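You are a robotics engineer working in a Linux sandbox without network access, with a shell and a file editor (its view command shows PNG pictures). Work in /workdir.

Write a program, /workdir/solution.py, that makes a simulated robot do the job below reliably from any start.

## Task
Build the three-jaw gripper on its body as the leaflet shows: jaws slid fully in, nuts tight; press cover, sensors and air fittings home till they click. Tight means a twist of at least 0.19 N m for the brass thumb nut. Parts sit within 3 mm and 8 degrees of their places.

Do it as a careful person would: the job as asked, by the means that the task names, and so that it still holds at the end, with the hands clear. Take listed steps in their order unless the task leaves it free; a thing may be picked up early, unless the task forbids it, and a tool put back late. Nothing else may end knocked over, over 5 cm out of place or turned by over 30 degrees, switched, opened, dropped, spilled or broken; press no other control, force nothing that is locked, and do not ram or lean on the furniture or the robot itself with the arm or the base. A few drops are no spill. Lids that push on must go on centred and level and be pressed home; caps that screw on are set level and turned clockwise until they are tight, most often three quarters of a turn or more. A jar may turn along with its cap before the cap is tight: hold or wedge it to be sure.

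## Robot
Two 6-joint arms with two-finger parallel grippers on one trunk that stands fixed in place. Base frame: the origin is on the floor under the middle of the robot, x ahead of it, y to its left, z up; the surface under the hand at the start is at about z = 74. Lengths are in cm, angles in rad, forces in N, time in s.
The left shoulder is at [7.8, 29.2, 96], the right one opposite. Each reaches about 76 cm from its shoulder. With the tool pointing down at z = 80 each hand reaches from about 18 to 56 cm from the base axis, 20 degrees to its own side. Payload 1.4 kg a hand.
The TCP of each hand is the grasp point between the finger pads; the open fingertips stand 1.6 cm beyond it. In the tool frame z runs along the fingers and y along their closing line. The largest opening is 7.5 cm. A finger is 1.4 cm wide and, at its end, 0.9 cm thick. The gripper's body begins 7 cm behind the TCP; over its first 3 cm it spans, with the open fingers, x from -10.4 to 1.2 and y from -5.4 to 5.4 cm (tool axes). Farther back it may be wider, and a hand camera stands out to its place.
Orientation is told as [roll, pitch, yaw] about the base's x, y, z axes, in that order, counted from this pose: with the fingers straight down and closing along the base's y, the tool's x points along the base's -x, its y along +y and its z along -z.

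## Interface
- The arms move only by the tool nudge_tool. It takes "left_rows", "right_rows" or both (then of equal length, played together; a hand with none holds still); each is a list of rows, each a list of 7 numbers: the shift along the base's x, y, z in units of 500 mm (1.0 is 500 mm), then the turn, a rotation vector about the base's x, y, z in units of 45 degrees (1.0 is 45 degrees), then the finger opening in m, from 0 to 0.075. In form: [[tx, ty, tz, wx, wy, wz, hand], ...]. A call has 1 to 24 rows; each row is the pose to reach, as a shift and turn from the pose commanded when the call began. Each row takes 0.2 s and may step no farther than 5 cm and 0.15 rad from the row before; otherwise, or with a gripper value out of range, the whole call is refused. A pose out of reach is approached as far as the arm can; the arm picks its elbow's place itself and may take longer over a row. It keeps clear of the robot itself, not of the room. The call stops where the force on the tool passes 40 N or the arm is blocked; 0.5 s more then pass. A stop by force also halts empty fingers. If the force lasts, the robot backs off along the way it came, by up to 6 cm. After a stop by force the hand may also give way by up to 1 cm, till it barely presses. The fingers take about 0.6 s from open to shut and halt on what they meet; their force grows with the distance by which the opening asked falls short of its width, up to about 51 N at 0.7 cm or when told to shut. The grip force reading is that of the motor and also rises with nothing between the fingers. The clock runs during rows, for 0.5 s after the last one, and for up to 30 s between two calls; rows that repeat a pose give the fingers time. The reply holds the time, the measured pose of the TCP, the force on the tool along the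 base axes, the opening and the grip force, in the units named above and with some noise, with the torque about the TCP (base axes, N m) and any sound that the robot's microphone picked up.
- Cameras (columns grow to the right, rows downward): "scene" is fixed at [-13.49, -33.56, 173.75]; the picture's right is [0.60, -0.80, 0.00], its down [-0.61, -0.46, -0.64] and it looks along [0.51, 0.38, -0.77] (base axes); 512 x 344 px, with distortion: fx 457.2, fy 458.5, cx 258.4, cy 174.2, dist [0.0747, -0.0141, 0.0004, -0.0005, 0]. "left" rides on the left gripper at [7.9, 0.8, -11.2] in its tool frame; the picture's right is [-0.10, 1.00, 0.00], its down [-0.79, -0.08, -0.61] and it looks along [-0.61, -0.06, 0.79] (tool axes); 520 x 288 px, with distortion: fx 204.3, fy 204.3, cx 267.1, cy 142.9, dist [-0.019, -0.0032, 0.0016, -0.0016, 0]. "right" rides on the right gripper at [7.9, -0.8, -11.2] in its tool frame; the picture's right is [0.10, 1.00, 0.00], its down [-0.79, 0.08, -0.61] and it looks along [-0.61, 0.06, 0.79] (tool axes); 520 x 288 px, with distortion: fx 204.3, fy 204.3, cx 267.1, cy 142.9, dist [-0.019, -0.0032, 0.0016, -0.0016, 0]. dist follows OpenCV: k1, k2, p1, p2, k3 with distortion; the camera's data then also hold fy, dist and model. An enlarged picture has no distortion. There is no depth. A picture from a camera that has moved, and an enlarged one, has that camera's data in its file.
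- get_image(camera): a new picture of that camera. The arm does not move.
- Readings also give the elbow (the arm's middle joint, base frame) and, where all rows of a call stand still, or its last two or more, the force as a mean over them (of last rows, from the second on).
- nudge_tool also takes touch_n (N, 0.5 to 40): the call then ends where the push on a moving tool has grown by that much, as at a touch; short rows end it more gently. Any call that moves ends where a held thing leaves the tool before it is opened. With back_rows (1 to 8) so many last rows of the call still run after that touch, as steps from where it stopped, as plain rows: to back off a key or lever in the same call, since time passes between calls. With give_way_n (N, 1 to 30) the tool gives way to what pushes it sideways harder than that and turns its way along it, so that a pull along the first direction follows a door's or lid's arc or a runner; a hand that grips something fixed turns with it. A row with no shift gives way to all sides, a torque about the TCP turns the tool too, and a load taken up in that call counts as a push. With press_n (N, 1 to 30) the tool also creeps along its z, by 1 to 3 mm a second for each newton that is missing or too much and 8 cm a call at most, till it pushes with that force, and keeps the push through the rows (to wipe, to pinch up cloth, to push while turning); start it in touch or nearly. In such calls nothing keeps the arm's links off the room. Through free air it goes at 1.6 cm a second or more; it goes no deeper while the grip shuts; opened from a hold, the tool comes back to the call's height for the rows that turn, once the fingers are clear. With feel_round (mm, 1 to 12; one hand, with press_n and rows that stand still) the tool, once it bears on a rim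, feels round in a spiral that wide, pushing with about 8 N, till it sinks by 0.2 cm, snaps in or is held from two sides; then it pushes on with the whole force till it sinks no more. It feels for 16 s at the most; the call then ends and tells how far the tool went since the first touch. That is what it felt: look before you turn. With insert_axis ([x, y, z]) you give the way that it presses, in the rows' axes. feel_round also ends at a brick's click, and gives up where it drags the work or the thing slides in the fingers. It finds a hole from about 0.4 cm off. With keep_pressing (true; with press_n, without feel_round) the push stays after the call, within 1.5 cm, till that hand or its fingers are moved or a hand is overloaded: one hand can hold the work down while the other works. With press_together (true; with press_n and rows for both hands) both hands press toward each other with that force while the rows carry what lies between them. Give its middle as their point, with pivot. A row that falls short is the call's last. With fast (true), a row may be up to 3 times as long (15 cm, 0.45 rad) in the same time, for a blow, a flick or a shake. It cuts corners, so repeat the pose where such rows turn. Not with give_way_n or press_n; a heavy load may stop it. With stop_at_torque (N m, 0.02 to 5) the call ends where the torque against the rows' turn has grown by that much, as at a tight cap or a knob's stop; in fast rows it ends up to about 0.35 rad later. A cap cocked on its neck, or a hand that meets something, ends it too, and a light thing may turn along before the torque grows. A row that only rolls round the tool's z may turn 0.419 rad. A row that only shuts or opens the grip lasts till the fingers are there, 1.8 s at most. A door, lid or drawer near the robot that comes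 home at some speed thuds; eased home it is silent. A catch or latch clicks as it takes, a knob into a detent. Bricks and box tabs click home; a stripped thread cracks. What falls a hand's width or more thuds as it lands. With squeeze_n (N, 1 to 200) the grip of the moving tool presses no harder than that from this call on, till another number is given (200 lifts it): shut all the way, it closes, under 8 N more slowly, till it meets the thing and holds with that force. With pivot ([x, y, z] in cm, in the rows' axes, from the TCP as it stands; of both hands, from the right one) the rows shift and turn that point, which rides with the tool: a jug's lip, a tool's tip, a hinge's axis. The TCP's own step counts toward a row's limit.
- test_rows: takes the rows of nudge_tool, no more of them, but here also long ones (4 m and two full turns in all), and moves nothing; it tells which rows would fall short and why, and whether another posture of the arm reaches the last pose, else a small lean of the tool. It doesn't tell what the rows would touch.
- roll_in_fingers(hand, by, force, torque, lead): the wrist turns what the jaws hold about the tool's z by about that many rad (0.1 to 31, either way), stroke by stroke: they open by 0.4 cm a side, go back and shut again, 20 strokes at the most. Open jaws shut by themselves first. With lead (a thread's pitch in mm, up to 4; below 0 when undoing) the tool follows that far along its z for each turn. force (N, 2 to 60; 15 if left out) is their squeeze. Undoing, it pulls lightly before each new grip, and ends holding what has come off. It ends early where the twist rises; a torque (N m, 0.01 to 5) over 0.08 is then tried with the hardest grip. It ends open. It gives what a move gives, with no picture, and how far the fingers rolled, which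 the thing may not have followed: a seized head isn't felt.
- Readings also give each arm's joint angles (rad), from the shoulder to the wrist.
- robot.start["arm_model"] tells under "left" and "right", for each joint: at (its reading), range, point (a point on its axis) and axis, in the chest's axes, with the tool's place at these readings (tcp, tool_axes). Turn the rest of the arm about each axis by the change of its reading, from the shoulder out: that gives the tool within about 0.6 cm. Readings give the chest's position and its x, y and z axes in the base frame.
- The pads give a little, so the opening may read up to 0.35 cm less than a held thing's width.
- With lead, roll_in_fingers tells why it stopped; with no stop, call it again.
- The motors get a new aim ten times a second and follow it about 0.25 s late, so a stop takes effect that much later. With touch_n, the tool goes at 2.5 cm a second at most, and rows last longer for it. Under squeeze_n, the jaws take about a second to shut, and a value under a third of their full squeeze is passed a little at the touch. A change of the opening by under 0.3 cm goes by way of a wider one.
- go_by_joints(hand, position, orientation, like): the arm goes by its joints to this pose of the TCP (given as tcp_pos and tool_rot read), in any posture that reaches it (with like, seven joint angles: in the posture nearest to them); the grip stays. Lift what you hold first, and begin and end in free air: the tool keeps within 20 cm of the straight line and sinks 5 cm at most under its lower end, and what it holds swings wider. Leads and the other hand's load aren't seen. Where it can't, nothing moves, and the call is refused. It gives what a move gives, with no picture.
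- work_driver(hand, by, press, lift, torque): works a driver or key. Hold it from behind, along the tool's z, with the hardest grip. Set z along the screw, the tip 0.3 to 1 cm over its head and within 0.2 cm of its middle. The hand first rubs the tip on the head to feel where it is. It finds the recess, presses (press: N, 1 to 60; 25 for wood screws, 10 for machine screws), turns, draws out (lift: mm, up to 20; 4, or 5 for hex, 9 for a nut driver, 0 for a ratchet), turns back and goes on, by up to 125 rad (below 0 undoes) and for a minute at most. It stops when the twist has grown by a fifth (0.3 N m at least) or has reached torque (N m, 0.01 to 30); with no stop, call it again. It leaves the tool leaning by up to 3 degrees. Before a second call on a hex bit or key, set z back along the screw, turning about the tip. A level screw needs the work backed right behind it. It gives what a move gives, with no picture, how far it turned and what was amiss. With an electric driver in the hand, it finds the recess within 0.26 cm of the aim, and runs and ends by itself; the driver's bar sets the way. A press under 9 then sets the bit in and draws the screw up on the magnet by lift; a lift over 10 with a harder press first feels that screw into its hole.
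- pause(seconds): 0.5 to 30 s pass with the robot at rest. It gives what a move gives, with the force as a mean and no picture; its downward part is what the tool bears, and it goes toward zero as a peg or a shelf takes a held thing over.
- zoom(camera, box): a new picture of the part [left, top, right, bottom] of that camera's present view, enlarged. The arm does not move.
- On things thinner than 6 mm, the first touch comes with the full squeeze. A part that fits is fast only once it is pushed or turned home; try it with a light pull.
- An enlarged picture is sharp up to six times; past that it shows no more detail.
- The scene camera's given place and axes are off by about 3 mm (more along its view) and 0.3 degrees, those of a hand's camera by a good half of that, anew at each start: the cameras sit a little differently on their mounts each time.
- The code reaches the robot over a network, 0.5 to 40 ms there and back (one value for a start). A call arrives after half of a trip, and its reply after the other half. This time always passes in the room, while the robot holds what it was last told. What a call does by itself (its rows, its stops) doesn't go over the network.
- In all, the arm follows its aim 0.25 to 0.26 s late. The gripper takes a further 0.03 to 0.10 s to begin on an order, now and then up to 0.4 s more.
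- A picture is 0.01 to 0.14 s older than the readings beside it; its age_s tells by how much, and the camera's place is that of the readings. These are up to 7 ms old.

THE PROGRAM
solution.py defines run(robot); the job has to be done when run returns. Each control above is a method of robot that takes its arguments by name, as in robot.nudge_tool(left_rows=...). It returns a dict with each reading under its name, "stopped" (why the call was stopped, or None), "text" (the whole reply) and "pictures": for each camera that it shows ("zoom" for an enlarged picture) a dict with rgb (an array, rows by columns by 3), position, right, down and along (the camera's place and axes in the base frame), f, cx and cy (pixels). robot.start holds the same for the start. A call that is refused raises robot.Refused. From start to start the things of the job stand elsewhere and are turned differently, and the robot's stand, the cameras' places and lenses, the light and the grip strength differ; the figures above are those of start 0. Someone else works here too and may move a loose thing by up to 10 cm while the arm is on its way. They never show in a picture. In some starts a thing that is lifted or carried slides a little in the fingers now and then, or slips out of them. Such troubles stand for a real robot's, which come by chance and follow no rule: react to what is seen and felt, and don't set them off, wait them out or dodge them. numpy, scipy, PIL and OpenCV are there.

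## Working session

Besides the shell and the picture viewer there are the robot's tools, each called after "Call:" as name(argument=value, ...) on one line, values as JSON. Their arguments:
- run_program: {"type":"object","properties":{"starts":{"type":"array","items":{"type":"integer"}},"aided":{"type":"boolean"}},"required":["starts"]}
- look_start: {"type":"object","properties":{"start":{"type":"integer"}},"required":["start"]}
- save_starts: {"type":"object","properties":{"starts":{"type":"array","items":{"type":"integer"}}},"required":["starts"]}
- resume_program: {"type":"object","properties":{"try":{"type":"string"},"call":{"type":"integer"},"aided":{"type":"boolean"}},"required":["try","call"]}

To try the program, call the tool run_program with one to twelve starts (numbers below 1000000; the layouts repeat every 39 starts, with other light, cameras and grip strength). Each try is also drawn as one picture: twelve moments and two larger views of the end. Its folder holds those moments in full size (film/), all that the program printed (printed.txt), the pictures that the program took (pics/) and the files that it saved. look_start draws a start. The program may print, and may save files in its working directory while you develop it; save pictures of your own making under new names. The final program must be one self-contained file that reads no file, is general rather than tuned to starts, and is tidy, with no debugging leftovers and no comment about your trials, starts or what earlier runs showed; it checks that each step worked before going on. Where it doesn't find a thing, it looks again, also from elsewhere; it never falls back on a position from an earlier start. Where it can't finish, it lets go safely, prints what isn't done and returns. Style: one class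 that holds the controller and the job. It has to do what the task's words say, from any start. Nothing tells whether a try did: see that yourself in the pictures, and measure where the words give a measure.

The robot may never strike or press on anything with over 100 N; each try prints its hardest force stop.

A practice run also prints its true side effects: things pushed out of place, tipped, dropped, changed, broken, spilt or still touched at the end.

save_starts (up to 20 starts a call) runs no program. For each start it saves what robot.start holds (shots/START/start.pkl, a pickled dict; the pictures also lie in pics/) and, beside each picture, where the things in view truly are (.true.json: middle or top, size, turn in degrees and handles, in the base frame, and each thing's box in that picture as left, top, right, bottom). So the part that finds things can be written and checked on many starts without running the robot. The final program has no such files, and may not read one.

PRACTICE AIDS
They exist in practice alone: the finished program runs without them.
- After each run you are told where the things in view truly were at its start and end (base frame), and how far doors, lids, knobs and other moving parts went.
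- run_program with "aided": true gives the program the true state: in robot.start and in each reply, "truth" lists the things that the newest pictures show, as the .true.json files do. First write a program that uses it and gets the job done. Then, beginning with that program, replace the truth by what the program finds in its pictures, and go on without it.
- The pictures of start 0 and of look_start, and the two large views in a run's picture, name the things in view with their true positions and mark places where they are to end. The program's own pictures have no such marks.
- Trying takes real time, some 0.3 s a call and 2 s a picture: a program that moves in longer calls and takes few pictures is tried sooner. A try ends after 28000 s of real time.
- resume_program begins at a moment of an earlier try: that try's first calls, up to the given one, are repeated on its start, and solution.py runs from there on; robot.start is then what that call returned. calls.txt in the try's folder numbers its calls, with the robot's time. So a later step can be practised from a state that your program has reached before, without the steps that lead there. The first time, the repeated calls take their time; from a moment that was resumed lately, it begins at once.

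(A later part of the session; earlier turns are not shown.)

```bash
cd /workdir; cat src/a_geom.py src/b_parts.py
```

```text
"""Builds the three-jaw gripper of the leaflet. Lengths are in cm, angles in rad.

Every part is known by a small mesh. It is found by its colour and located by fitting the mesh's edges to a
picture. The arms' joint offsets are calibrated on the gripper's body, and each part is measured again in the
hand, together with its place, before it is put in.
"""
from functools import lru_cache
from itertools import product
from types import SimpleNamespace

import cv2
import numpy as np
from scipy.optimize import least_squares
from scipy.spatial.transform import Rotation

TABLE = 74.0
HANDS = ("left", "right")
UP = np.array([0.0, 0.0, 1.0])
DOWN = np.diag([-1.0, 1.0, -1.0, 1.0])
Rec = type("Rec", (SimpleNamespace,), {"__eq__": object.__eq__, "__ne__": object.__ne__, "__hash__": object.__hash__})


# ---------------------------------------------------------------------------------------------------- poses

def pose(shift=(0, 0, 0), turn=(0, 0, 0)):
    """The pose, or stack of poses, with this shift and this rotation vector."""
    shift, turn = np.broadcast_arrays(np.asarray(shift, float), np.asarray(turn, float))
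    T = np.zeros(shift.shape[:-1] + (4, 4))
    T[..., :3, :3] = Rotation.from_rotvec(turn.reshape(-1, 3).copy()).as_matrix().reshape(T[..., :3, :3].shape)
    T[..., :3, 3], T[..., 3, 3] = shift, 1
    return T


def about(axis, angle):
    return pose(turn=np.asarray(angle, float)[..., None] * np.eye(3)[axis])


def lift(height):
    return pose(np.asarray(height, float)[..., None] * UP)


def apply(T, points):
    if np.ndim(points) == 1:
        return T[..., :3, :3] @ np.asarray(points, float) + T[..., :3, 3]
    return points @ np.swapaxes(T[..., :3, :3], -1, -2) + T[..., None, :3, 3]


def twist(T):
    return np.concatenate([T[..., :3, 3], Rotation.from_matrix(T[..., :3, :3]).as_rotvec()], -1)


def unit(v):
    return v / (np.linalg.norm(v, axis=-1, keepdims=True) + 1e-12)


def swing(a, b):
    """The shortest rotation vector that takes direction a to direction b."""
    return unit(np.cross(a, b)) * np.arctan2(np.linalg.norm(np.cross(a, b)), np.dot(a, b))


inv, norm = np.linalg.inv, np.linalg.norm


# ------------------------------------------------------------------------------------------------- the arms

ARM_BASE = {"left": np.array([6, 30, 96.02]), "right": np.array([6, -30, 96.02])}
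SHOULDER, UPPER_ARM, FOREARM, WRIST, TCP = 2.0, 26.4, 25.224, 7.4, np.array([4.4, 0, 16.63])
JOINT_MIN = np.array([-2.5, -1.536, 0.12, -4.437, -1.536, -2.059])
JOINT_MAX = np.array([2.5, 2.059, 2.81, -1.365, 1.536, 2.059])


def forward(hand, q):
    """The tool's pose for azimuth, shoulder, elbow, wrist pitch, wrist lean and roll."""
    azimuth, shoulder, elbow, wrist, lean, roll = np.moveaxis(q, -1, 0)
    links = ((UPPER_ARM, shoulder), (FOREARM, shoulder + elbow), (WRIST, shoulder + elbow + wrist + np.pi))
    out = SHOULDER + sum(length * np.sin(angle) for length, angle in links)
    up = sum(length * np.cos(angle) for length, angle in links)
    return (pose(ARM_BASE[hand]) @ about(2, azimuth) @ pose(np.stack([out, 0 * out, up], -1))
            @ about(1, shoulder + elbow + wrist) @ about(0, lean) @ about(2, roll) @ DOWN @ pose(TCP))


def backward(hand, X):
    """The joint angles for a pose of the tool, and by how much they stay inside their ranges."""
    centre = apply(X, -TCP) - ARM_BASE[hand]
    azimuth = np.arctan2(centre[..., 1], centre[..., 0])
    R = about(2, -azimuth) @ X @ DOWN
    pitch, lean = np.arctan2(R[..., 0, 2], R[..., 2, 2]), -np.arcsin(np.clip(R[..., 1, 2], -1, 1))
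    roll = np.arctan2(R[..., 1, 0], R[..., 1, 1])
    out = np.hypot(centre[..., 0], centre[..., 1]) + WRIST * np.sin(pitch) - SHOULDER
    up = centre[..., 2] + WRIST * np.cos(pitch)
    bend = (out ** 2 + up ** 2 - UPPER_ARM ** 2 - FOREARM ** 2) / (2 * UPPER_ARM * FOREARM)
    elbow = np.arccos(np.clip(bend, -1, 1))
    shoulder = np.arctan2(out, up) - np.arctan2(FOREARM * np.sin(elbow), UPPER_ARM + FOREARM * np.cos(elbow))
    q = np.stack([azimuth, shoulder, elbow, pitch - shoulder - elbow, lean, roll], -1)
    room = np.minimum(q - JOINT_MIN, JOINT_MAX - q) * (1, 1, 0.5, 1, 1, 1)
    return q, room.min(-1) - np.maximum(bend - 1, 0)


def jacobian(hand, q, point):
    """How a point that rides with the tool shifts, and how the tool turns, with each joint."""
    X, moved = forward(hand, q), forward(hand, q + 1e-5 * np.eye(6))
    return np.hstack([apply(moved, point) - apply(X, point), twist(moved @ inv(X))[:, 3:]]).T / 1e-5


# --------------------------------------------------------------------------------------------------- shapes
# A solid's hull is a list of upright boxes with rounded corners: middle, half sizes, corner radius.

def loft(rings, colour="grey", hull=(), tube=False):
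    rings = np.asarray(rings, float)
    count, around = rings.shape[:2]
    i, j = np.meshgrid(np.arange(count if tube else count - 1), np.arange(around), indexing="ij")
    a, b, c, d = [(m % count * around + n % around).ravel()
                  for m, n in ((i, j), (i, j + 1), (i + 1, j + 1), (i + 1, j))]
    faces = [np.c_[a, b, c], np.c_[a, c, d]]
    if not tube:
        k = np.arange(1, around - 1)
        faces += [np.c_[0 * k, k + 1, k], np.c_[0 * k, k, k + 1] + (count - 1) * around]
    points, faces = rings.reshape(-1, 3), np.vstack(faces)
    if np.linalg.det(points[faces]).sum() < 0:
        faces = faces[:, ::-1]
    return Rec(points=points, faces=faces, colour=colour, hull=list(hull))


def lathe(profile, colour="grey", at=(0, 0), sides=24, tube=False):
    angle = np.arange(sides) * 2 * np.pi / sides
    rings = [np.c_[at[0] + r * np.cos(angle), at[1] + r * np.sin(angle), 0 * angle + z] for r, z in profile]
    low, high = min(z for _, z in profile), max(z for _, z in profile)
    hull = [(*at, (z0 + z1) / 2, r0, r0, (z1 - z0) / 2 + 0.05, r0)
            for (r0, z0), (r1, z1) in zip(profile, profile[1:]) if r0 == r1 and z1 - z0 > 0.05 * (high - low) + 0.02]
    return loft(rings, colour, hull, tube)


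def box(x0, x1, y0, y1, z0, z1, colour="grey", nose=None):
    outline = [(x0, y0), (x1, y0), (x1, y1), (x0, y1)]
    if nose:
        outline = [(x0, y0 + nose[1]), (x0 + nose[0], y0), *outline[1:3], (x0 + nose[0], y1), (x0, y1 - nose[1])]
    hull = [((x0 + x1) / 2, (y0 + y1) / 2, (z0 + z1) / 2, (x1 - x0) / 2, (y1 - y0) / 2, (z1 - z0) / 2, 0)]
    return loft([[(x, y, z) for x, y in outline] for z in (z0, z1)], colour, hull)


def sector(inner, outer, gap, z0, z1, start):
    def arc(r, z):
        angle = start + np.linspace(np.arcsin(gap / r), 2 * np.pi / 3 - np.arcsin(gap / r), 12)
        return np.c_[r * np.cos(angle), r * np.sin(angle), 0 * angle + z]
    hull = [(0, 0, (z0 + z1) / 2, outer, outer, (z1 - z0) / 2, outer)] if start == 0 else []
    return loft(np.stack([arc(inner, z0), arc(outer, z0), arc(outer, z1), arc(inner, z1)], 1), hull=hull)


def placed(solids, T):
    return [Rec(points=apply(T, s.points), faces=s.faces, colour=s.colour, hull=[]) for s in solids]


def mesh(solids):
    """Solids joined into one shape, with the edges that can show in a picture."""
    first = np.cumsum([0] + [len(s.points) for s in solids])
    points = np.vstack([s.points for s in solids])
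    faces = np.vstack([s.faces + k for s, k in zip(solids, first)])
    normals = unit(np.cross(points[faces[:, 1]] - points[faces[:, 0]], points[faces[:, 2]] - points[faces[:, 0]]))
    edges = np.sort(np.vstack([faces[:, [0, 1]], faces[:, [1, 2]], faces[:, [2, 0]]]), 1)
    order = np.lexsort(edges.T)
    edges, sides = edges[order][::2], (order % len(faces)).reshape(-1, 2)
    bend = (normals[sides[:, 0]] * normals[sides[:, 1]]).sum(1)
    bent = bend < 0.99999
    return Rec(solids=solids, points=points, faces=faces, normals=normals, edges=edges[bent], sides=sides[bent],
               crease=bend[bent] < 0.9, colours=np.concatenate([[s.colour] * len(s.faces) for s in solids]),
               centres=np.vstack([[s.points.mean(0)] * len(s.faces) for s in solids]),
               hull=np.array([h for s in solids for h in s.hull]).reshape(-1, 7),
               middle=(points.min(0) + points.max(0)) / 2, radius=norm(np.ptp(points, axis=0)) / 2)


def distance(points, things, near=3.0):
    """For each stack of points, how far it stays from the nearest of the things, up to `near`."""
    least = np.full(len(points), float(near))
    flat = points.reshape(-1, 3).astype(np.float32)
    owner = np.repeat(np.arange(len(points)), points.shape[1])
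    for shape, T in things:
        local = apply(inv(T).astype(np.float32), flat)
        close = (np.abs(local - shape.middle) < np.ptp(shape.points, axis=0) / 2 + near).all(1)
        if close.any():
            d = np.abs(local[close, None] - shape.hull[:, :3]) - shape.hull[:, 3:6]
            side = d[..., :2] + shape.hull[:, 6:]
            side = norm(np.maximum(side, 0), axis=2) + np.minimum(side.max(2), 0) - shape.hull[:, 6]
            gap = np.hypot(np.maximum(side, 0), np.maximum(d[..., 2], 0)) + np.minimum(np.maximum(side, d[..., 2]), 0)
            np.minimum.at(least, owner[close], gap.min(1))
    return least


# ------------------------------------------------------------------------------------------------- the hand
# A finger looks like FINGER (sections along the tool's z: z, its two edges along x, its thickness) and touches
# things like STAIRS (boxes that reach back from z: z, the far edge along x, the thickness).

FINGER = np.array([(1.53, -0.46, 0.60, 0.27), (0.51, -1.44, 0.59, 0.47), (-1.2, -2.58, 0.62, 0.75),
                   (-4.0, -4.47, 0.64, 1.9), (-6.8, -6.0, 1.4, 2.3)])
STAIRS = ((1.6, -0.85, 0.75), (0.3, -3.5, 0.9), (-1.5, -5.1, 1.6), (-3.5, -8.5, 2.4), (-4.95, -10.4, 2.4))
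PAD, TIP, CAMERA = np.array([(0.0, 0.0, 1.1), (0.0, 0.0, 1.6), (7.9, 0.0, -11.2)])


@lru_cache(64)
def fingers(width, palm=True):
    y = width / 2
    solids = [loft([[(a, s * y, z), (b, s * y, z), (b, s * (y + t), z), (a, s * (y + 0.1), z)]
                    for z, a, b, t in FINGER]) for s in (-1, 1)]
    return mesh(solids + [box(-10.4, 1.4, -6.2, 6.2, -10, -6.6)] * palm)


@lru_cache(64)
def hand_shape(width):
    boxes = [box(back, 0.7, *sorted((side * width / 2, side * (width / 2 + thick))), -7, z)
             for z, back, thick in STAIRS for side in (-1, 1)]
    return mesh(boxes + [box(-10.4, 1.4, -5.6, 5.6, -10, -6.5)])


@lru_cache(64)
def hand_points(width):
    """Points on the fingers, the gripper's body and the camera."""
    def grid(*ranges):
        return np.stack(np.meshgrid(*[np.linspace(*r) for r in ranges]), -1).reshape(-1, 3)
    finger = np.vstack([grid((back, 0.7, int(min((0.7 - back) / 0.9 + 2, 8))),
                             (width / 2, width / 2 + thick, 2 + (thick > 1)), (z, z - 0.8, 1 + (z > 0)))
                        for z, back, thick in STAIRS])
    body = grid((-10.4, 1.4, 7), (-5.6, 5.6, 7), (-6.6, -6.6, 1)), grid((-10.4, 1.4, 3), (-5.6, 5.6, 3), (-10, -18, 2))
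    camera = apply(pose(CAMERA, (0, -0.66, 0)), grid((-2.4, 2.4, 4), (-3, 3, 4), (-2.6, 0.4, 2)))
    return np.vstack([finger, finger * (1, -1, 1), *body, camera])


# ------------------------------------------------------------------------------------------------ the parts
# The body's frame: the origin on the table under the bore, x away from the ports.

PLATE, BORE_FLOOR, LEDGE, BODY_TOP, PORT_TOP = 0.8, 2.2, 4.274, 5.64, 3.24
PORT_X, FITTING_PORTS, SENSOR_PORTS = -7.99, (-1.3, 1.3), (-3.9, 3.9)
SLOTS = np.arange(3) * 2 * np.pi / 3
STUD_RADIUS, STUD_TOP = 3.84, 5.9

BODY = mesh([box(-9.76, 6.55, -7.12, 7.12, 0, PLATE), box(-9.357, -5.847, -5.263, 5.263, PLATE, PORT_TOP),
             lathe([(5.78, PLATE), (5.78, LEDGE), (2.09, LEDGE), (2.09, BORE_FLOOR)], sides=48)]
            + [sector(2.14, 4.99, gap, z0, z1, start) for start in SLOTS
               for gap, z0, z1 in ((1.133, LEDGE, 4.917), (0.747, 4.917, BODY_TOP))]
            + [lathe([(1.1, PORT_TOP), (1.1, PORT_TOP + 0.01), (0.506, PORT_TOP + 0.01), (0.506, PORT_TOP)],
                     "print", (PORT_X, y), tube=True) for y in FITTING_PORTS + SENSOR_PORTS])
RACK = mesh([box(4.6, 8.4, -34, -12.5, 0, 2.2)])
LEAFLET = mesh([loft([[(0, y, 0), (13.5, y, 27.3), (19.4, y, 0)] for y in (-21, 21)], "print",
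                     [(9.7 + z / 4, 0, z / 2 + 0.7, 9.7 - z / 4, 21, z / 2 + 0.7, 0) for z in range(0, 28, 2)])])
STAND = mesh([box(-10, 16.6, -44, 44, 72, 85.7), box(-10, 15, -8, 8, 85, 130)]
             + [lathe([(5, 85), (5, 102)], at=base[:2]) for base in ARM_BASE.values()])


def kind(name, count, colour, solids, axial=True):
    return Rec(name=name, count=count, colour=colour, shape=mesh(solids), axial=axial)


RING = kind("ring", 1, "red", [
    lathe([(0.89, 0), (1.84, 0), (1.95, 0.11), (1.95, 1.09), (1.84, 1.2), (0.89, 1.2)], "red", sides=32, tube=True)])
PISTON = kind("piston", 1, "grey", [
    lathe([(1.8, 0), (2.0, 0.3), (2.0, 0.7), (1.32, 0.7), (1.32, 2.1), (0.59, 2.1), (0.59, 3.4)], sides=32)])
JAW = kind("jaw", 3, "grey", [
    box(-2.52, 1.24, -1.05, 1.05, 0, 0.6, nose=(0.27, 0.12)), box(-2.52, 1.24, -0.68, 0.68, 0.6, 1.26, nose=(0.2, 0.12)),
    box(-1.33, 1.23, -0.68, 0.68, 1.26, 1.75), lathe([(0.29, 1.75), (0.29, 5.8), (0.2, STUD_TOP)], sides=16)], False)
COVER = kind("cover", 1, "grey", [
    lathe([(2.3, 0), (2.3, 1.04), (2.22, 1.12), (1.89, 1.12), (1.89, 1.32), (1.81, 1.4)], sides=40)])
BLOCK = kind("block", 3, "blue", [
    box(-1.21, 2.19, -1.1, 1.1, 0.18, 1.36, "blue"), box(1.34, 2.19, -1.1, 1.1, 1.36, 2.31, "blue"),
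    box(-1.21, 2.19, -1.1, -0.75, 0, 0.18, "blue"), box(-1.21, 2.19, 0.75, 1.1, 0, 0.18, "blue"),
    lathe([(0.34, 1.36), (0.34, 1.365), (0.33, 1.365), (0.33, 1.36)], "blue", sides=16, tube=True)], False)
SLEEVE = kind("sleeve", 3, "green", [
    lathe([(0.33, 0), (0.93, 0), (1, 0.07), (1, 2.13), (0.93, 2.2), (0.41, 2.2), (0.33, 2.12)], "green", tube=True)])
NUT = kind("nut", 3, "brass", [
    lathe([(0.31, 0), (0.6, 0), (0.6, 0.41), (1.18, 0.41), (1.18, 1.4), (0.31, 1.4)], "brass", tube=True)])
FITTING = kind("fitting", 2, "blue", [
    lathe([(0.42, 0), (0.5, 0.08), (0.5, 1.3), (0.8, 1.3), (0.8, 2.12)]),
    lathe([(0.75, 2.12), (0.75, 3.9), (0.65, 4.0), (0.28, 4.0), (0.28, 3.5)], "blue")])
SENSOR = kind("sensor", 2, "orange", [
    lathe([(0.32, 0), (0.4, 0.08), (0.4, 1.28), (0.65, 1.28), (0.65, 2.1)]),
    lathe([(0.69, 2.1), (0.69, 4.53), (0.61, 4.61)], "orange"), lathe([(0.4, 4.61), (0.4, 5.32), (0.32, 5.4)])])
KINDS = (RING, PISTON, JAW, COVER, BLOCK, SLEEVE, NUT, FITTING, SENSOR)


def resting(kind, *downs):
    """The part's poses on a level surface, with each of these directions of its own pointing down."""
    turns = [about(0, np.pi) if down[2] == 1 else pose(turn=swing(unit(np.array(down, float)), -UP)) for down in downs]
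    return [lift(-apply(T, kind.shape.points)[:, 2].min()) @ T for T in turns]


RING.rests = resting(RING, -UP, (1, 0, 0))
PISTON.rests = resting(PISTON, -UP, (0.9, 0, 0.44))
JAW.rests = resting(JAW, -UP, (0, 1, 0.14), (0, -1, 0.14), (1, 0, 0), (-0.9, 0, 0.44))
COVER.rests = resting(COVER, -UP, (1, 0, 0), UP)
BLOCK.rests = resting(BLOCK, -UP, (1, 0, 0), (-1, 0, 0), (0, 1, 0), (0, -1, 0), (-0.35, 0, 0.94))
SLEEVE.rests = resting(SLEEVE, -UP, (1, 0, 0))
NUT.rests = resting(NUT, -UP, (1, 0, 0), UP, (0.58, 0, -0.81))
FITTING.rests = resting(FITTING, -UP, (1, 0, 0.025))
SENSOR.rests = resting(SENSOR, -UP, (1, 0, 0))

# Where a part may be pinched: the pads' point on it, its width there, the turns about its axis (None: any) and the
# fingers' pitches in degrees. The steep ones serve to stand up a part that has fallen over.
USUAL = (-45, -38, -32, -25, -15, -5, 5, 12, 18, 24, 30, 36, 42, 48, 53, 58, 63)
STEEP, FROM_BELOW = (-70, -63, -55, -46, -38), (-135, -128, -120, -110)
RING.holds = [((0, 0, 1.15), 3.9, None, USUAL)]
PISTON.holds = [((0, 0, 2.95), 1.18, None, USUAL), ((0, 0, 1.75), 2.64, None, STEEP)]
JAW.holds = [((0, 0, 2.75), 0.6, None, USUAL), ((0, 0, 4.0), 0.6, None, STEEP + (58, 63))]
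COVER.holds = [((0, 0, 0.95), 4.6, None, USUAL), ((0, 0, 0.3), 4.6, None, FROM_BELOW)]
BLOCK.holds = [((0.2, 0, 1.05), 2.2, (0, np.pi), USUAL), ((0.49, 0, 1.05), 3.4, (np.pi / 2, -np.pi / 2), USUAL),
               ((0.5, 0, 0.6), 2.2, (0, np.pi), FROM_BELOW)]
SLEEVE.holds = [((0, 0, 1.6), 2.0, None, USUAL)]
NUT.holds = [((0, 0, 1.05), 2.4, None, USUAL), ((0, 0, 0.7), 2.4, None, FROM_BELOW)]
FITTING.holds = [((0, 0, 3.2), 1.5, None, USUAL)]
SENSOR.holds = [((0, 0, 3.9), 1.38, None, USUAL)]
```

```bash
cd /workdir; cat src/c_vision.py src/d_detect.py
```

```text
# --------------------------------------------------------------------------------------------------- vision
# A view has a camera pose T, a matrix K and an image. Things are pairs of a shape and its pose in the room.

TINTS = {"red": (1.0, 0.15), "orange": (0.58, -0.6), "brass": (0.14, -0.58), "green": (-0.95, -0.35),
         "blue": (-0.55, 0.85)}
FIELD = np.array([(1, 0, 2.0), (-1, 0, 2.0), (0, 1, 2.0), (0, -1, 2.0)])


def make_view(picture):
    K = np.array([[picture["f"], 0, picture["cx"]], [0, picture.get("fy", picture["f"]), picture["cy"]], [0, 0, 1.0]])
    rgb = np.ascontiguousarray(picture["rgb"])
    if "dist" in picture:
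        maps = cv2.initUndistortRectifyMap(K, np.array(picture["dist"], float), None, K, rgb.shape[1::-1], cv2.CV_32F)
        rgb = cv2.remap(rgb, *maps, cv2.INTER_CUBIC, borderMode=cv2.BORDER_REPLICATE)
    axes = Rotation.from_matrix(np.array([picture["right"], picture["down"], picture["along"]]).T)
    return Rec(T=pose(picture["position"], axes.as_rotvec()), K=K, image=rgb.astype(np.float32),
               size=np.array(rgb.shape[1::-1]), covers=[])


def pixels(view, points):
    local = apply(inv(view.T), points)
    return local[..., :2] / np.maximum(local[..., 2:], 0.5) * view.K[(0, 1), (0, 1)] + view.K[:2, 2]


def inside(view, uv, margin=0):
    return ((uv >= margin) & (uv <= view.size - 1 - margin)).all(-1)


def ground(view, uv, height):
    """Where the ray through a pixel meets this height."""
    ray = (uv - view.K[:2, 2]) / view.K[(0, 1), (0, 1)] @ view.T[:3, :2].T + view.T[:3, 2]
    return view.T[:3, 3] + ray * (height - view.T[2, 3]) / np.minimum(ray[..., 2:], -1e-3)


def facing(view, shape, T):
    eye = apply(inv(T), view.T[:3, 3])
    return (shape.normals * (eye - shape.points[shape.faces[:, 0]])).sum(1) > 0


def hidden(view, points, things):
    """Which of the points lie behind one of the things."""
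    camera = inv(view.T)
    local = apply(camera, points)
    out = np.zeros(len(points), bool)
    rays = unit(local)
    local = (local - 0.04 * rays).astype(np.float32)
    for shape, T in things:
        middle = apply(camera @ T, shape.middle)
        near = np.flatnonzero(norm(np.cross(rays, middle), axis=1) < shape.radius)
        if len(near):
            corners = apply(camera @ T, shape.points)[shape.faces[facing(view, shape, T)]]
            weights = inv(corners[np.abs(np.linalg.det(corners)) > 1e-7]).astype(np.float32)
            a, b, c = [local[near] @ weights[:, :, k].T for k in range(3)]
            out[near] |= ((a > 0) & (b > 0) & (c > 0) & (a + b + c > 1)).any(1)
    return out


def outline(view, shape, T, others=(), step=4.0, creases=True):
    """Points along the shape's edges that the view shows, with the edges' normals in the picture."""
    front = facing(view, shape, T)[shape.sides]
    edges = shape.edges[(front[:, 0] != front[:, 1]) | (shape.crease & front.all(1) & creases)]
    edges = edges[(apply(inv(view.T) @ T, shape.points)[edges, 2] > 1).all(1)]
    along = np.diff(pixels(view, apply(T, shape.points))[edges], axis=1)[:, 0]
    lengths = np.minimum(norm(along, axis=1), 1500)
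    marks = np.arange(step / 2, lengths.sum(), step)
    k = np.searchsorted(np.cumsum(lengths), marks)
    rest = ((np.cumsum(lengths)[k] - marks) / lengths[k])[:, None]
    points = shape.points[edges[k, 0]] * rest + shape.points[edges[k, 1]] * (1 - rest)
    shown = inside(view, pixels(view, apply(T, points)), 3)
    shown[shown] = ~hidden(view, apply(T, points[shown]), [(shape, T), *view.covers, *others])
    return points[shown], unit(along[k[shown]])[:, ::-1] * (-1, 1)


def nearest_edges(view, uv, normals, reach):
    """How far along each normal the picture has an edge, and how clear that is."""
    steps = np.arange(-reach - 1, reach + 1.01, 0.5)
    profile = 0
    for aside in (-1.5, 0, 1.5):
        at = ((uv + aside * normals[:, ::-1] * (1, -1))[:, None] + steps[:, None] * normals[:, None]).astype(np.float32)
        profile = profile + cv2.remap(view.image, at[..., 0], at[..., 1], cv2.INTER_CUBIC,
                                      borderMode=cv2.BORDER_REPLICATE) / 3
    slope = norm(profile[:, 2:] - profile[:, :-2], axis=2)
    slope *= np.sqrt(120 / (10 + np.clip(profile.mean((1, 2)), 20, 110)))[:, None]
    steps, before, peak, after = steps[2:-2], slope[:, :-2], slope[:, 1:-1], slope[:, 2:]
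    score = ((peak >= before) & (peak > after)) * peak / (peak + 25) * np.exp(-0.5 * (steps / (0.6 * reach)) ** 2)
    best = np.arange(len(uv)), score.argmax(1)
    before, peak, after, found = before[best], peak[best], after[best], score[best] > 0
    offset = steps[best[1]] + 0.25 * (before - after) / np.minimum(before - 2 * peak + after, -1e-6)
    return offset * found, peak ** 2 / (peak ** 2 + 10 ** 2) * found


def track(view, shape, T, sigma, others=(), reaches=(8, 5, 3, 2), step=4.0, prior=None, creases=True):
    """Fits the shape's edges to the picture. Sigma tells how far it may shift and turn from the prior pose.

    Returns the pose and the share of its edges that the picture bears out."""
    prior, stiffness = T if prior is None else prior, np.diag(np.array(sigma, float) ** -2)
    focal, support = view.K[(0, 1), (0, 1)], 0.0
    for reach in reaches:
        points, normals = outline(view, shape, T, others, step, creases)
        if len(points) < 10:
            return T, 0.0
        uv = pixels(view, apply(T, points))
        offset, clear = nearest_edges(view, uv, normals, reach)
        aim, scale = uv + offset[:, None] * normals, max(0.3 * reach, 0.5)
        for _ in range(4):
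            to_camera = inv(view.T) @ T
            uv = pixels(view, apply(T, points))
            miss = ((aim - uv) * normals).sum(1)
            slope = np.c_[normals * focal, -(normals * (uv - view.K[:2, 2])).sum(1)] / apply(to_camera, points)[:, 2:]
            slope = slope @ to_camera[:3, :3]
            J = np.c_[slope, np.cross(points, slope)]
            weighted = J.T * clear / (1 + (miss / scale) ** 2) ** 2 / (4 * scale ** 2)
            change = np.linalg.solve(weighted @ J + stiffness, weighted @ miss - stiffness @ twist(inv(prior) @ T))
            T = T @ pose(change[:3], change[3:])
        support = float((clear * (np.abs(miss) < 1)).mean())
    return T, support


def polish(view, shape, T, sigma, others=(), prior=None):
    """Fits again from poses nearer, farther and turned, as far as sigma allows, and keeps the best fit."""
    ray = T[:3, :3].T @ unit(apply(T, shape.middle) - view.T[:3, 3])
    best = track(view, shape, T, sigma, others, (4, 3, 2), 3, prior)
    for size in (1.0, 0.5):
        turn = size * np.minimum(sigma[3:], 0.12) * (np.array(sigma[3:]) > 0.045)
        changes = [pose(size * min(np.abs(ray) @ sigma[:3], 0.35) * ray), pose(turn=turn)][:1 + turn.any()]
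        for change in (C for change in changes for C in (change, inv(change))):
            middle = pose(shape.middle)
            fit = track(view, shape, best[0] @ middle @ change @ inv(middle), sigma, others, (5, 3, 2, 2), 3, prior)
            best = max(best, fit, key=lambda f: f[1])
    return best


def edge_maps(view, shrink):
    """The edge strength of the shrunk picture for eight directions of the normal."""
    image = cv2.resize(view.image, None, fx=1 / shrink, fy=1 / shrink, interpolation=cv2.INTER_AREA)
    image = cv2.GaussianBlur(image, (0, 0), 0.7)
    gx, gy = [cv2.Sobel(image, cv2.CV_32F, *order, scale=0.25) for order in ((1, 0), (0, 1))]
    xx, xy, yy = (gx * gx).sum(2), (gx * gy).sum(2), (gy * gy).sum(2)
    strength, angle = (xx + yy) / (xx + yy + 15 ** 2), np.arctan2(2 * xy, xx - yy) / 2
    return np.array([strength * np.cos(angle - k * np.pi / 8) ** 8 for k in range(8)], np.float32)


def direction_bins(normals):
    return np.round(np.arctan2(normals[:, 1], normals[:, 0]) / (np.pi / 8)).astype(int) % 8


def shifted(view, T, point, shift):
    """The pose moved square to the view, so that a point of it moves by this many pixels."""
    local = apply(inv(view.T) @ T, point)
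    return pose(view.T[:3, :2] @ (shift * local[2] / view.K[(0, 1), (0, 1)])) @ T


def slide(view, shape, guesses, reach, others=(), shrink=2, keep=3):
    """The guessed poses that match the picture best once they are slid over it, best first."""
    margin = int(reach / shrink)
    maps = np.pad(edge_maps(view, shrink), ((0, 0), (margin, margin + 1), (margin, margin + 1)), constant_values=0.08)
    found = []
    for T in guesses:
        points, normals = outline(view, shape, T, others, 2.5 * shrink)
        if len(points) >= 10:
            x, y = np.round((pixels(view, apply(T, points)) + 0.5) / shrink - 0.5).astype(int).T
            match = sum(maps[k, j:j + 2 * margin + 1, i:i + 2 * margin + 1]
                        for k, i, j in zip(direction_bins(normals), x, y)) / (len(points) + 10)
            _, best, _, at = cv2.minMaxLoc(match)
            found.append((best, shifted(view, T, points.mean(0), (np.array(at) - margin) * shrink)))
    return [T for _, T in sorted(found, key=lambda f: -f[0])[:keep]]


def sweep(view, shape, xs, ys, yaws, others=(), keep=4):
    """The upright poses on the table at which the shape's edges match the picture best."""
    maps, found = edge_maps(view, 2), []
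    for x in np.array_split(xs, 2):
        for y in np.array_split(ys, 3):
            places = np.stack(np.meshgrid(x, y, [TABLE]), -1).reshape(-1, 3)
            for yaw in yaws:
                points, normals = outline(view, shape, pose(places.mean(0), yaw * UP), others, 4)
                if len(points) >= 30:
                    some = slice(None, None, len(points) // 150 + 1)
                    uv = pixels(view, places[:, None] + apply(about(2, yaw), points[some]))
                    i, j = np.moveaxis(np.clip(uv // 2, 0, view.size // 2 - 1).astype(int), -1, 0)
                    match = np.where(inside(view, uv), maps[direction_bins(normals[some]), j, i], 0.1).mean(1)
                    found.append((match.max(), pose(places[match.argmax()], yaw * UP)))
    return [T for _, T in sorted(found, key=lambda f: -f[0])[:keep]]


def clipped(polygon):
    """The part of a polygon, in a camera's frame, that lies in front of the camera."""
    for side in FIELD:
        corners = [(a, b, a @ side, b @ side) for a, b in zip(polygon, np.roll(polygon, -1, 0))]
        polygon = np.reshape([p for a, b, u, v in corners
                              for p in [a] * int(u > 0) + [a + (b - a) * u / (u - v + 1e-12)] * int(u * v < 0)], (-1, 3))
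    return polygon


def paint(view, things, colours=None, corner=(0, 0), size=None, shrink=1.0):
    """A mask of the things' faces, or of those in these colours, for the picture or a shrunk part of it."""
    def project(local):
        uv = local[..., :2] / np.maximum(local[..., 2:], 1e-3) * view.K[(0, 1), (0, 1)] + view.K[:2, 2]
        return np.round(((uv - corner + 0.5) / shrink - 0.5) * 8).astype(np.int32)

    mask = np.zeros((view.size if size is None else size)[::-1], np.uint8)
    for shape, T in things:
        to_camera = inv(view.T) @ T
        triangles = apply(to_camera, shape.points)[shape.faces]
        within = triangles @ FIELD.T > 0
        shown = np.flatnonzero(facing(view, shape, T) & within.any(1).all(1))
        whole, corners = within.all((1, 2)), project(triangles)
        values = np.isin(shape.colours, shape.colours if colours is None else colours).astype(int).tolist()
        for k in shown[np.argsort(-norm(apply(to_camera, shape.centres[shown]), axis=1))]:
            polygon = corners[k] if whole[k] else project(clipped(triangles[k]))
            if len(polygon):
                cv2.fillConvexPoly(mask, polygon, values[k], shift=3)
    return mask


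def grown(mask, by):
    return cv2.dilate(mask, cv2.getStructuringElement(cv2.MORPH_ELLIPSE, (2 * int(by) + 1,) * 2))


def tones(view):
    """Red and blue against green, and the brightness, all as logarithms."""
    red, green, blue = np.moveaxis(np.log(np.maximum(cv2.GaussianBlur(view.image, (0, 0), 0.7), 0) + 8), -1, 0)
    return np.stack([red - green, blue - green, green], -1)


def colour_maps(view, table):
    """For each colour, how much each pixel looks like it beside the table's tone."""
    tone = tones(view) - table
    maps = {}
    for name, tint in TINTS.items():
        share = tone[..., :2] @ tint / np.dot(tint, tint)
        aside = np.abs(tone[..., :2] @ (tint[1], -tint[0])) / np.dot(tint, tint) / (0.04 + 0.2 * np.abs(share))
        maps[name] = np.clip(share / 0.25 - 1.1, 0, 1) * np.clip(2 - aside, 0, 1)
    cool = tone[..., 1] - 0.3 * tone[..., 0] + 0.15 * np.clip(-tone[..., 2] - 0.7, 0, 0.7)
    maps["grey"] = (np.clip(cool / 0.08 - 1, 0, 1) * np.clip(4 - cool / 0.14, 0, 1)
                    * np.clip(3 - np.abs(tone[..., 0] + 0.08) / 0.07, 0, 1))
    return {name: m.astype(np.float32) for name, m in maps.items()}


def table_tone(view, things):
    """The commonest tone where the view shows the table in front of the robot, or None."""
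    i, j = np.mgrid[2:view.size[0]:5, 2:view.size[1]:5].reshape(2, -1)
    x, y, _ = ground(view, np.c_[i, j], TABLE).T
    free = (x > 20) & (x < 70) & (np.abs(y) < 50) & (grown(paint(view, [*view.covers, *things]), 4)[j, i] == 0)
    samples = tones(view)[j[free], i[free]]
    samples = samples[samples[:, 1] - samples[:, 0] < -0.08]
    return np.median(samples, 0) if len(samples) > 500 else None


def colour_match(view, likeness, known, kind, T, reach):
    """Slides the part over the picture to where its colour fills it and ends at its rim."""
    middle = apply(T, kind.shape.middle)
    per_cm = view.K[0, 0] / apply(inv(view.T), middle)[2]
    shrink = max(1.0, per_cm / 8)
    rim, margin = max(2, int(0.35 * per_cm / shrink)), int(reach * per_cm / shrink)
    uv = pixels(view, apply(T, kind.shape.points))
    corner, size = uv.min(0) - (rim + 1) * shrink, (np.ptp(uv, axis=0) / shrink).astype(int) + 2 * rim + 3
    body = paint(view, [(kind.shape, T)], [kind.colour], corner, size, shrink)
    around = grown(body, rim) - body
    warp = np.c_[np.eye(2) * shrink, corner + (0.5 - margin) * shrink - 0.5]
    seen, alike = [cv2.warpAffine(m, warp, tuple(size + 2 * margin), flags=cv2.INTER_LINEAR | cv2.WARP_INVERSE_MAP)
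                   for m in (known, likeness * known)]
    shown, filled, spilt = [cv2.matchTemplate(m, t.astype(np.float32), cv2.TM_CCORR)
                            for m, t in ((seen, body), (alike, body), (alike, around))]
    match = (filled - 0.3 * (shown - filled)) / (shown + spilt + 0.3 * (body.sum() - shown) + 1)
    _, best, _, at = cv2.minMaxLoc(match)
    return best, shifted(view, T, kind.shape.middle, (np.array(at) - margin) * shrink)


def rest_guesses(kind):
    for number, rest in enumerate(kind.rests):
        level = kind.axial and abs(rest[2, 2]) > 0.99
        for yaw in [0.0] if level else np.arange(0, 2 * np.pi, np.pi / 9):
            yield number, about(2, yaw) @ rest


def identify(view, likeness, known, colour, uv, reach, floor, things, slack):
    """The part of this colour that best explains the picture round a pixel, as a record, or None."""
    guesses = []
    for kind in (k for k in KINDS if k.colour == colour):
        coloured = kind.shape.points[kind.shape.faces[kind.shape.colours == colour]].reshape(-1, 3)
        centre = np.median(coloured, 0) if kind is JAW else (coloured.min(0) + coloured.max(0)) / 2
        matches = []
        for number, T in rest_guesses(kind):
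            middle = apply(T, centre)
            T = pose(ground(view, uv, floor(ground(view, uv, TABLE + PLATE + middle[2])) + middle[2]) - middle) @ T
            matches.append((*colour_match(view, likeness, known, kind, T, reach), kind, number))
        guesses += sorted(matches, key=lambda m: -m[0])[:6]
    best, top = None, max(g[0] for g in guesses)
    for match, T, kind, number in guesses:
        if match < max(0.25, top - 0.2):
            continue
        rest, eye, middle = kind.rests[number], view.T[:3, 3], apply(T, kind.shape.middle)
        height = apply(rest, kind.shape.middle)[2]
        height += floor(ground(view, pixels(view, middle), TABLE + PLATE + height))
        T = pose((middle - eye) * (height - middle[2]) / (middle[2] - eye[2])) @ T
        sigma = np.abs(np.r_[rest[:3, :3].T @ (1, 1, slack), rest[:3, :3].T @ (slack / 20, slack / 20, 0.3)])
        far = max(3, int(0.35 * view.K[0, 0] / norm(middle - eye)))
        T, support = track(view, kind.shape, T, sigma, things, (far, (far + 2) // 2, 2, 2), max(1.5, far / 3))
        score = support * colour_match(view, likeness, known, kind, T, 0)[0]
        if best is None or score > best.score:
            best = Rec(kind=kind, T=T, rest=number, score=score, sigma=sigma)
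    if best and best.score > 0.15:
        best.T, support = polish(view, best.kind.shape, best.T, best.sigma, things)
        best.score = support * colour_match(view, likeness, known, best.kind, best.T, 0)[0]
    return best


def open_ground(view, colour, things):
    """Where in the picture this colour would tell of a loose part."""
    masking = [(shape, T) for shape, T in things if colour == "grey" or {colour, "print"} & set(shape.colours)]
    blocked = paint(view, masking, None if colour == "grey" else [colour, "print"]) | paint(view, view.covers)
    return 1 - grown(blocked, 1 + view.K[0, 0] / 250).astype(np.float32)


def blobs(view, likeness, least):
    """Patches of a colour that are about a part's size, as their pixel, their place and their span."""
    mask = cv2.morphologyEx((likeness > 0.5).astype(np.uint8), cv2.MORPH_OPEN, np.ones((2, 2)))
    _, _, boxes, centres = cv2.connectedComponentsWithStats(mask)
    for size, uv in zip(boxes[1:], centres[1:]):
        place = ground(view, uv, TABLE + 1.2)
        per_cm = view.K[0, 0] / apply(inv(view.T), place)[2]
        area, span = size[4] / per_cm ** 2, size[2:4].max() / per_cm
        if per_cm > 3 and least < area < 50 and span < 14 and 16 < place[0] < 85 and abs(place[1]) < 66:
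            yield uv, place, span
```

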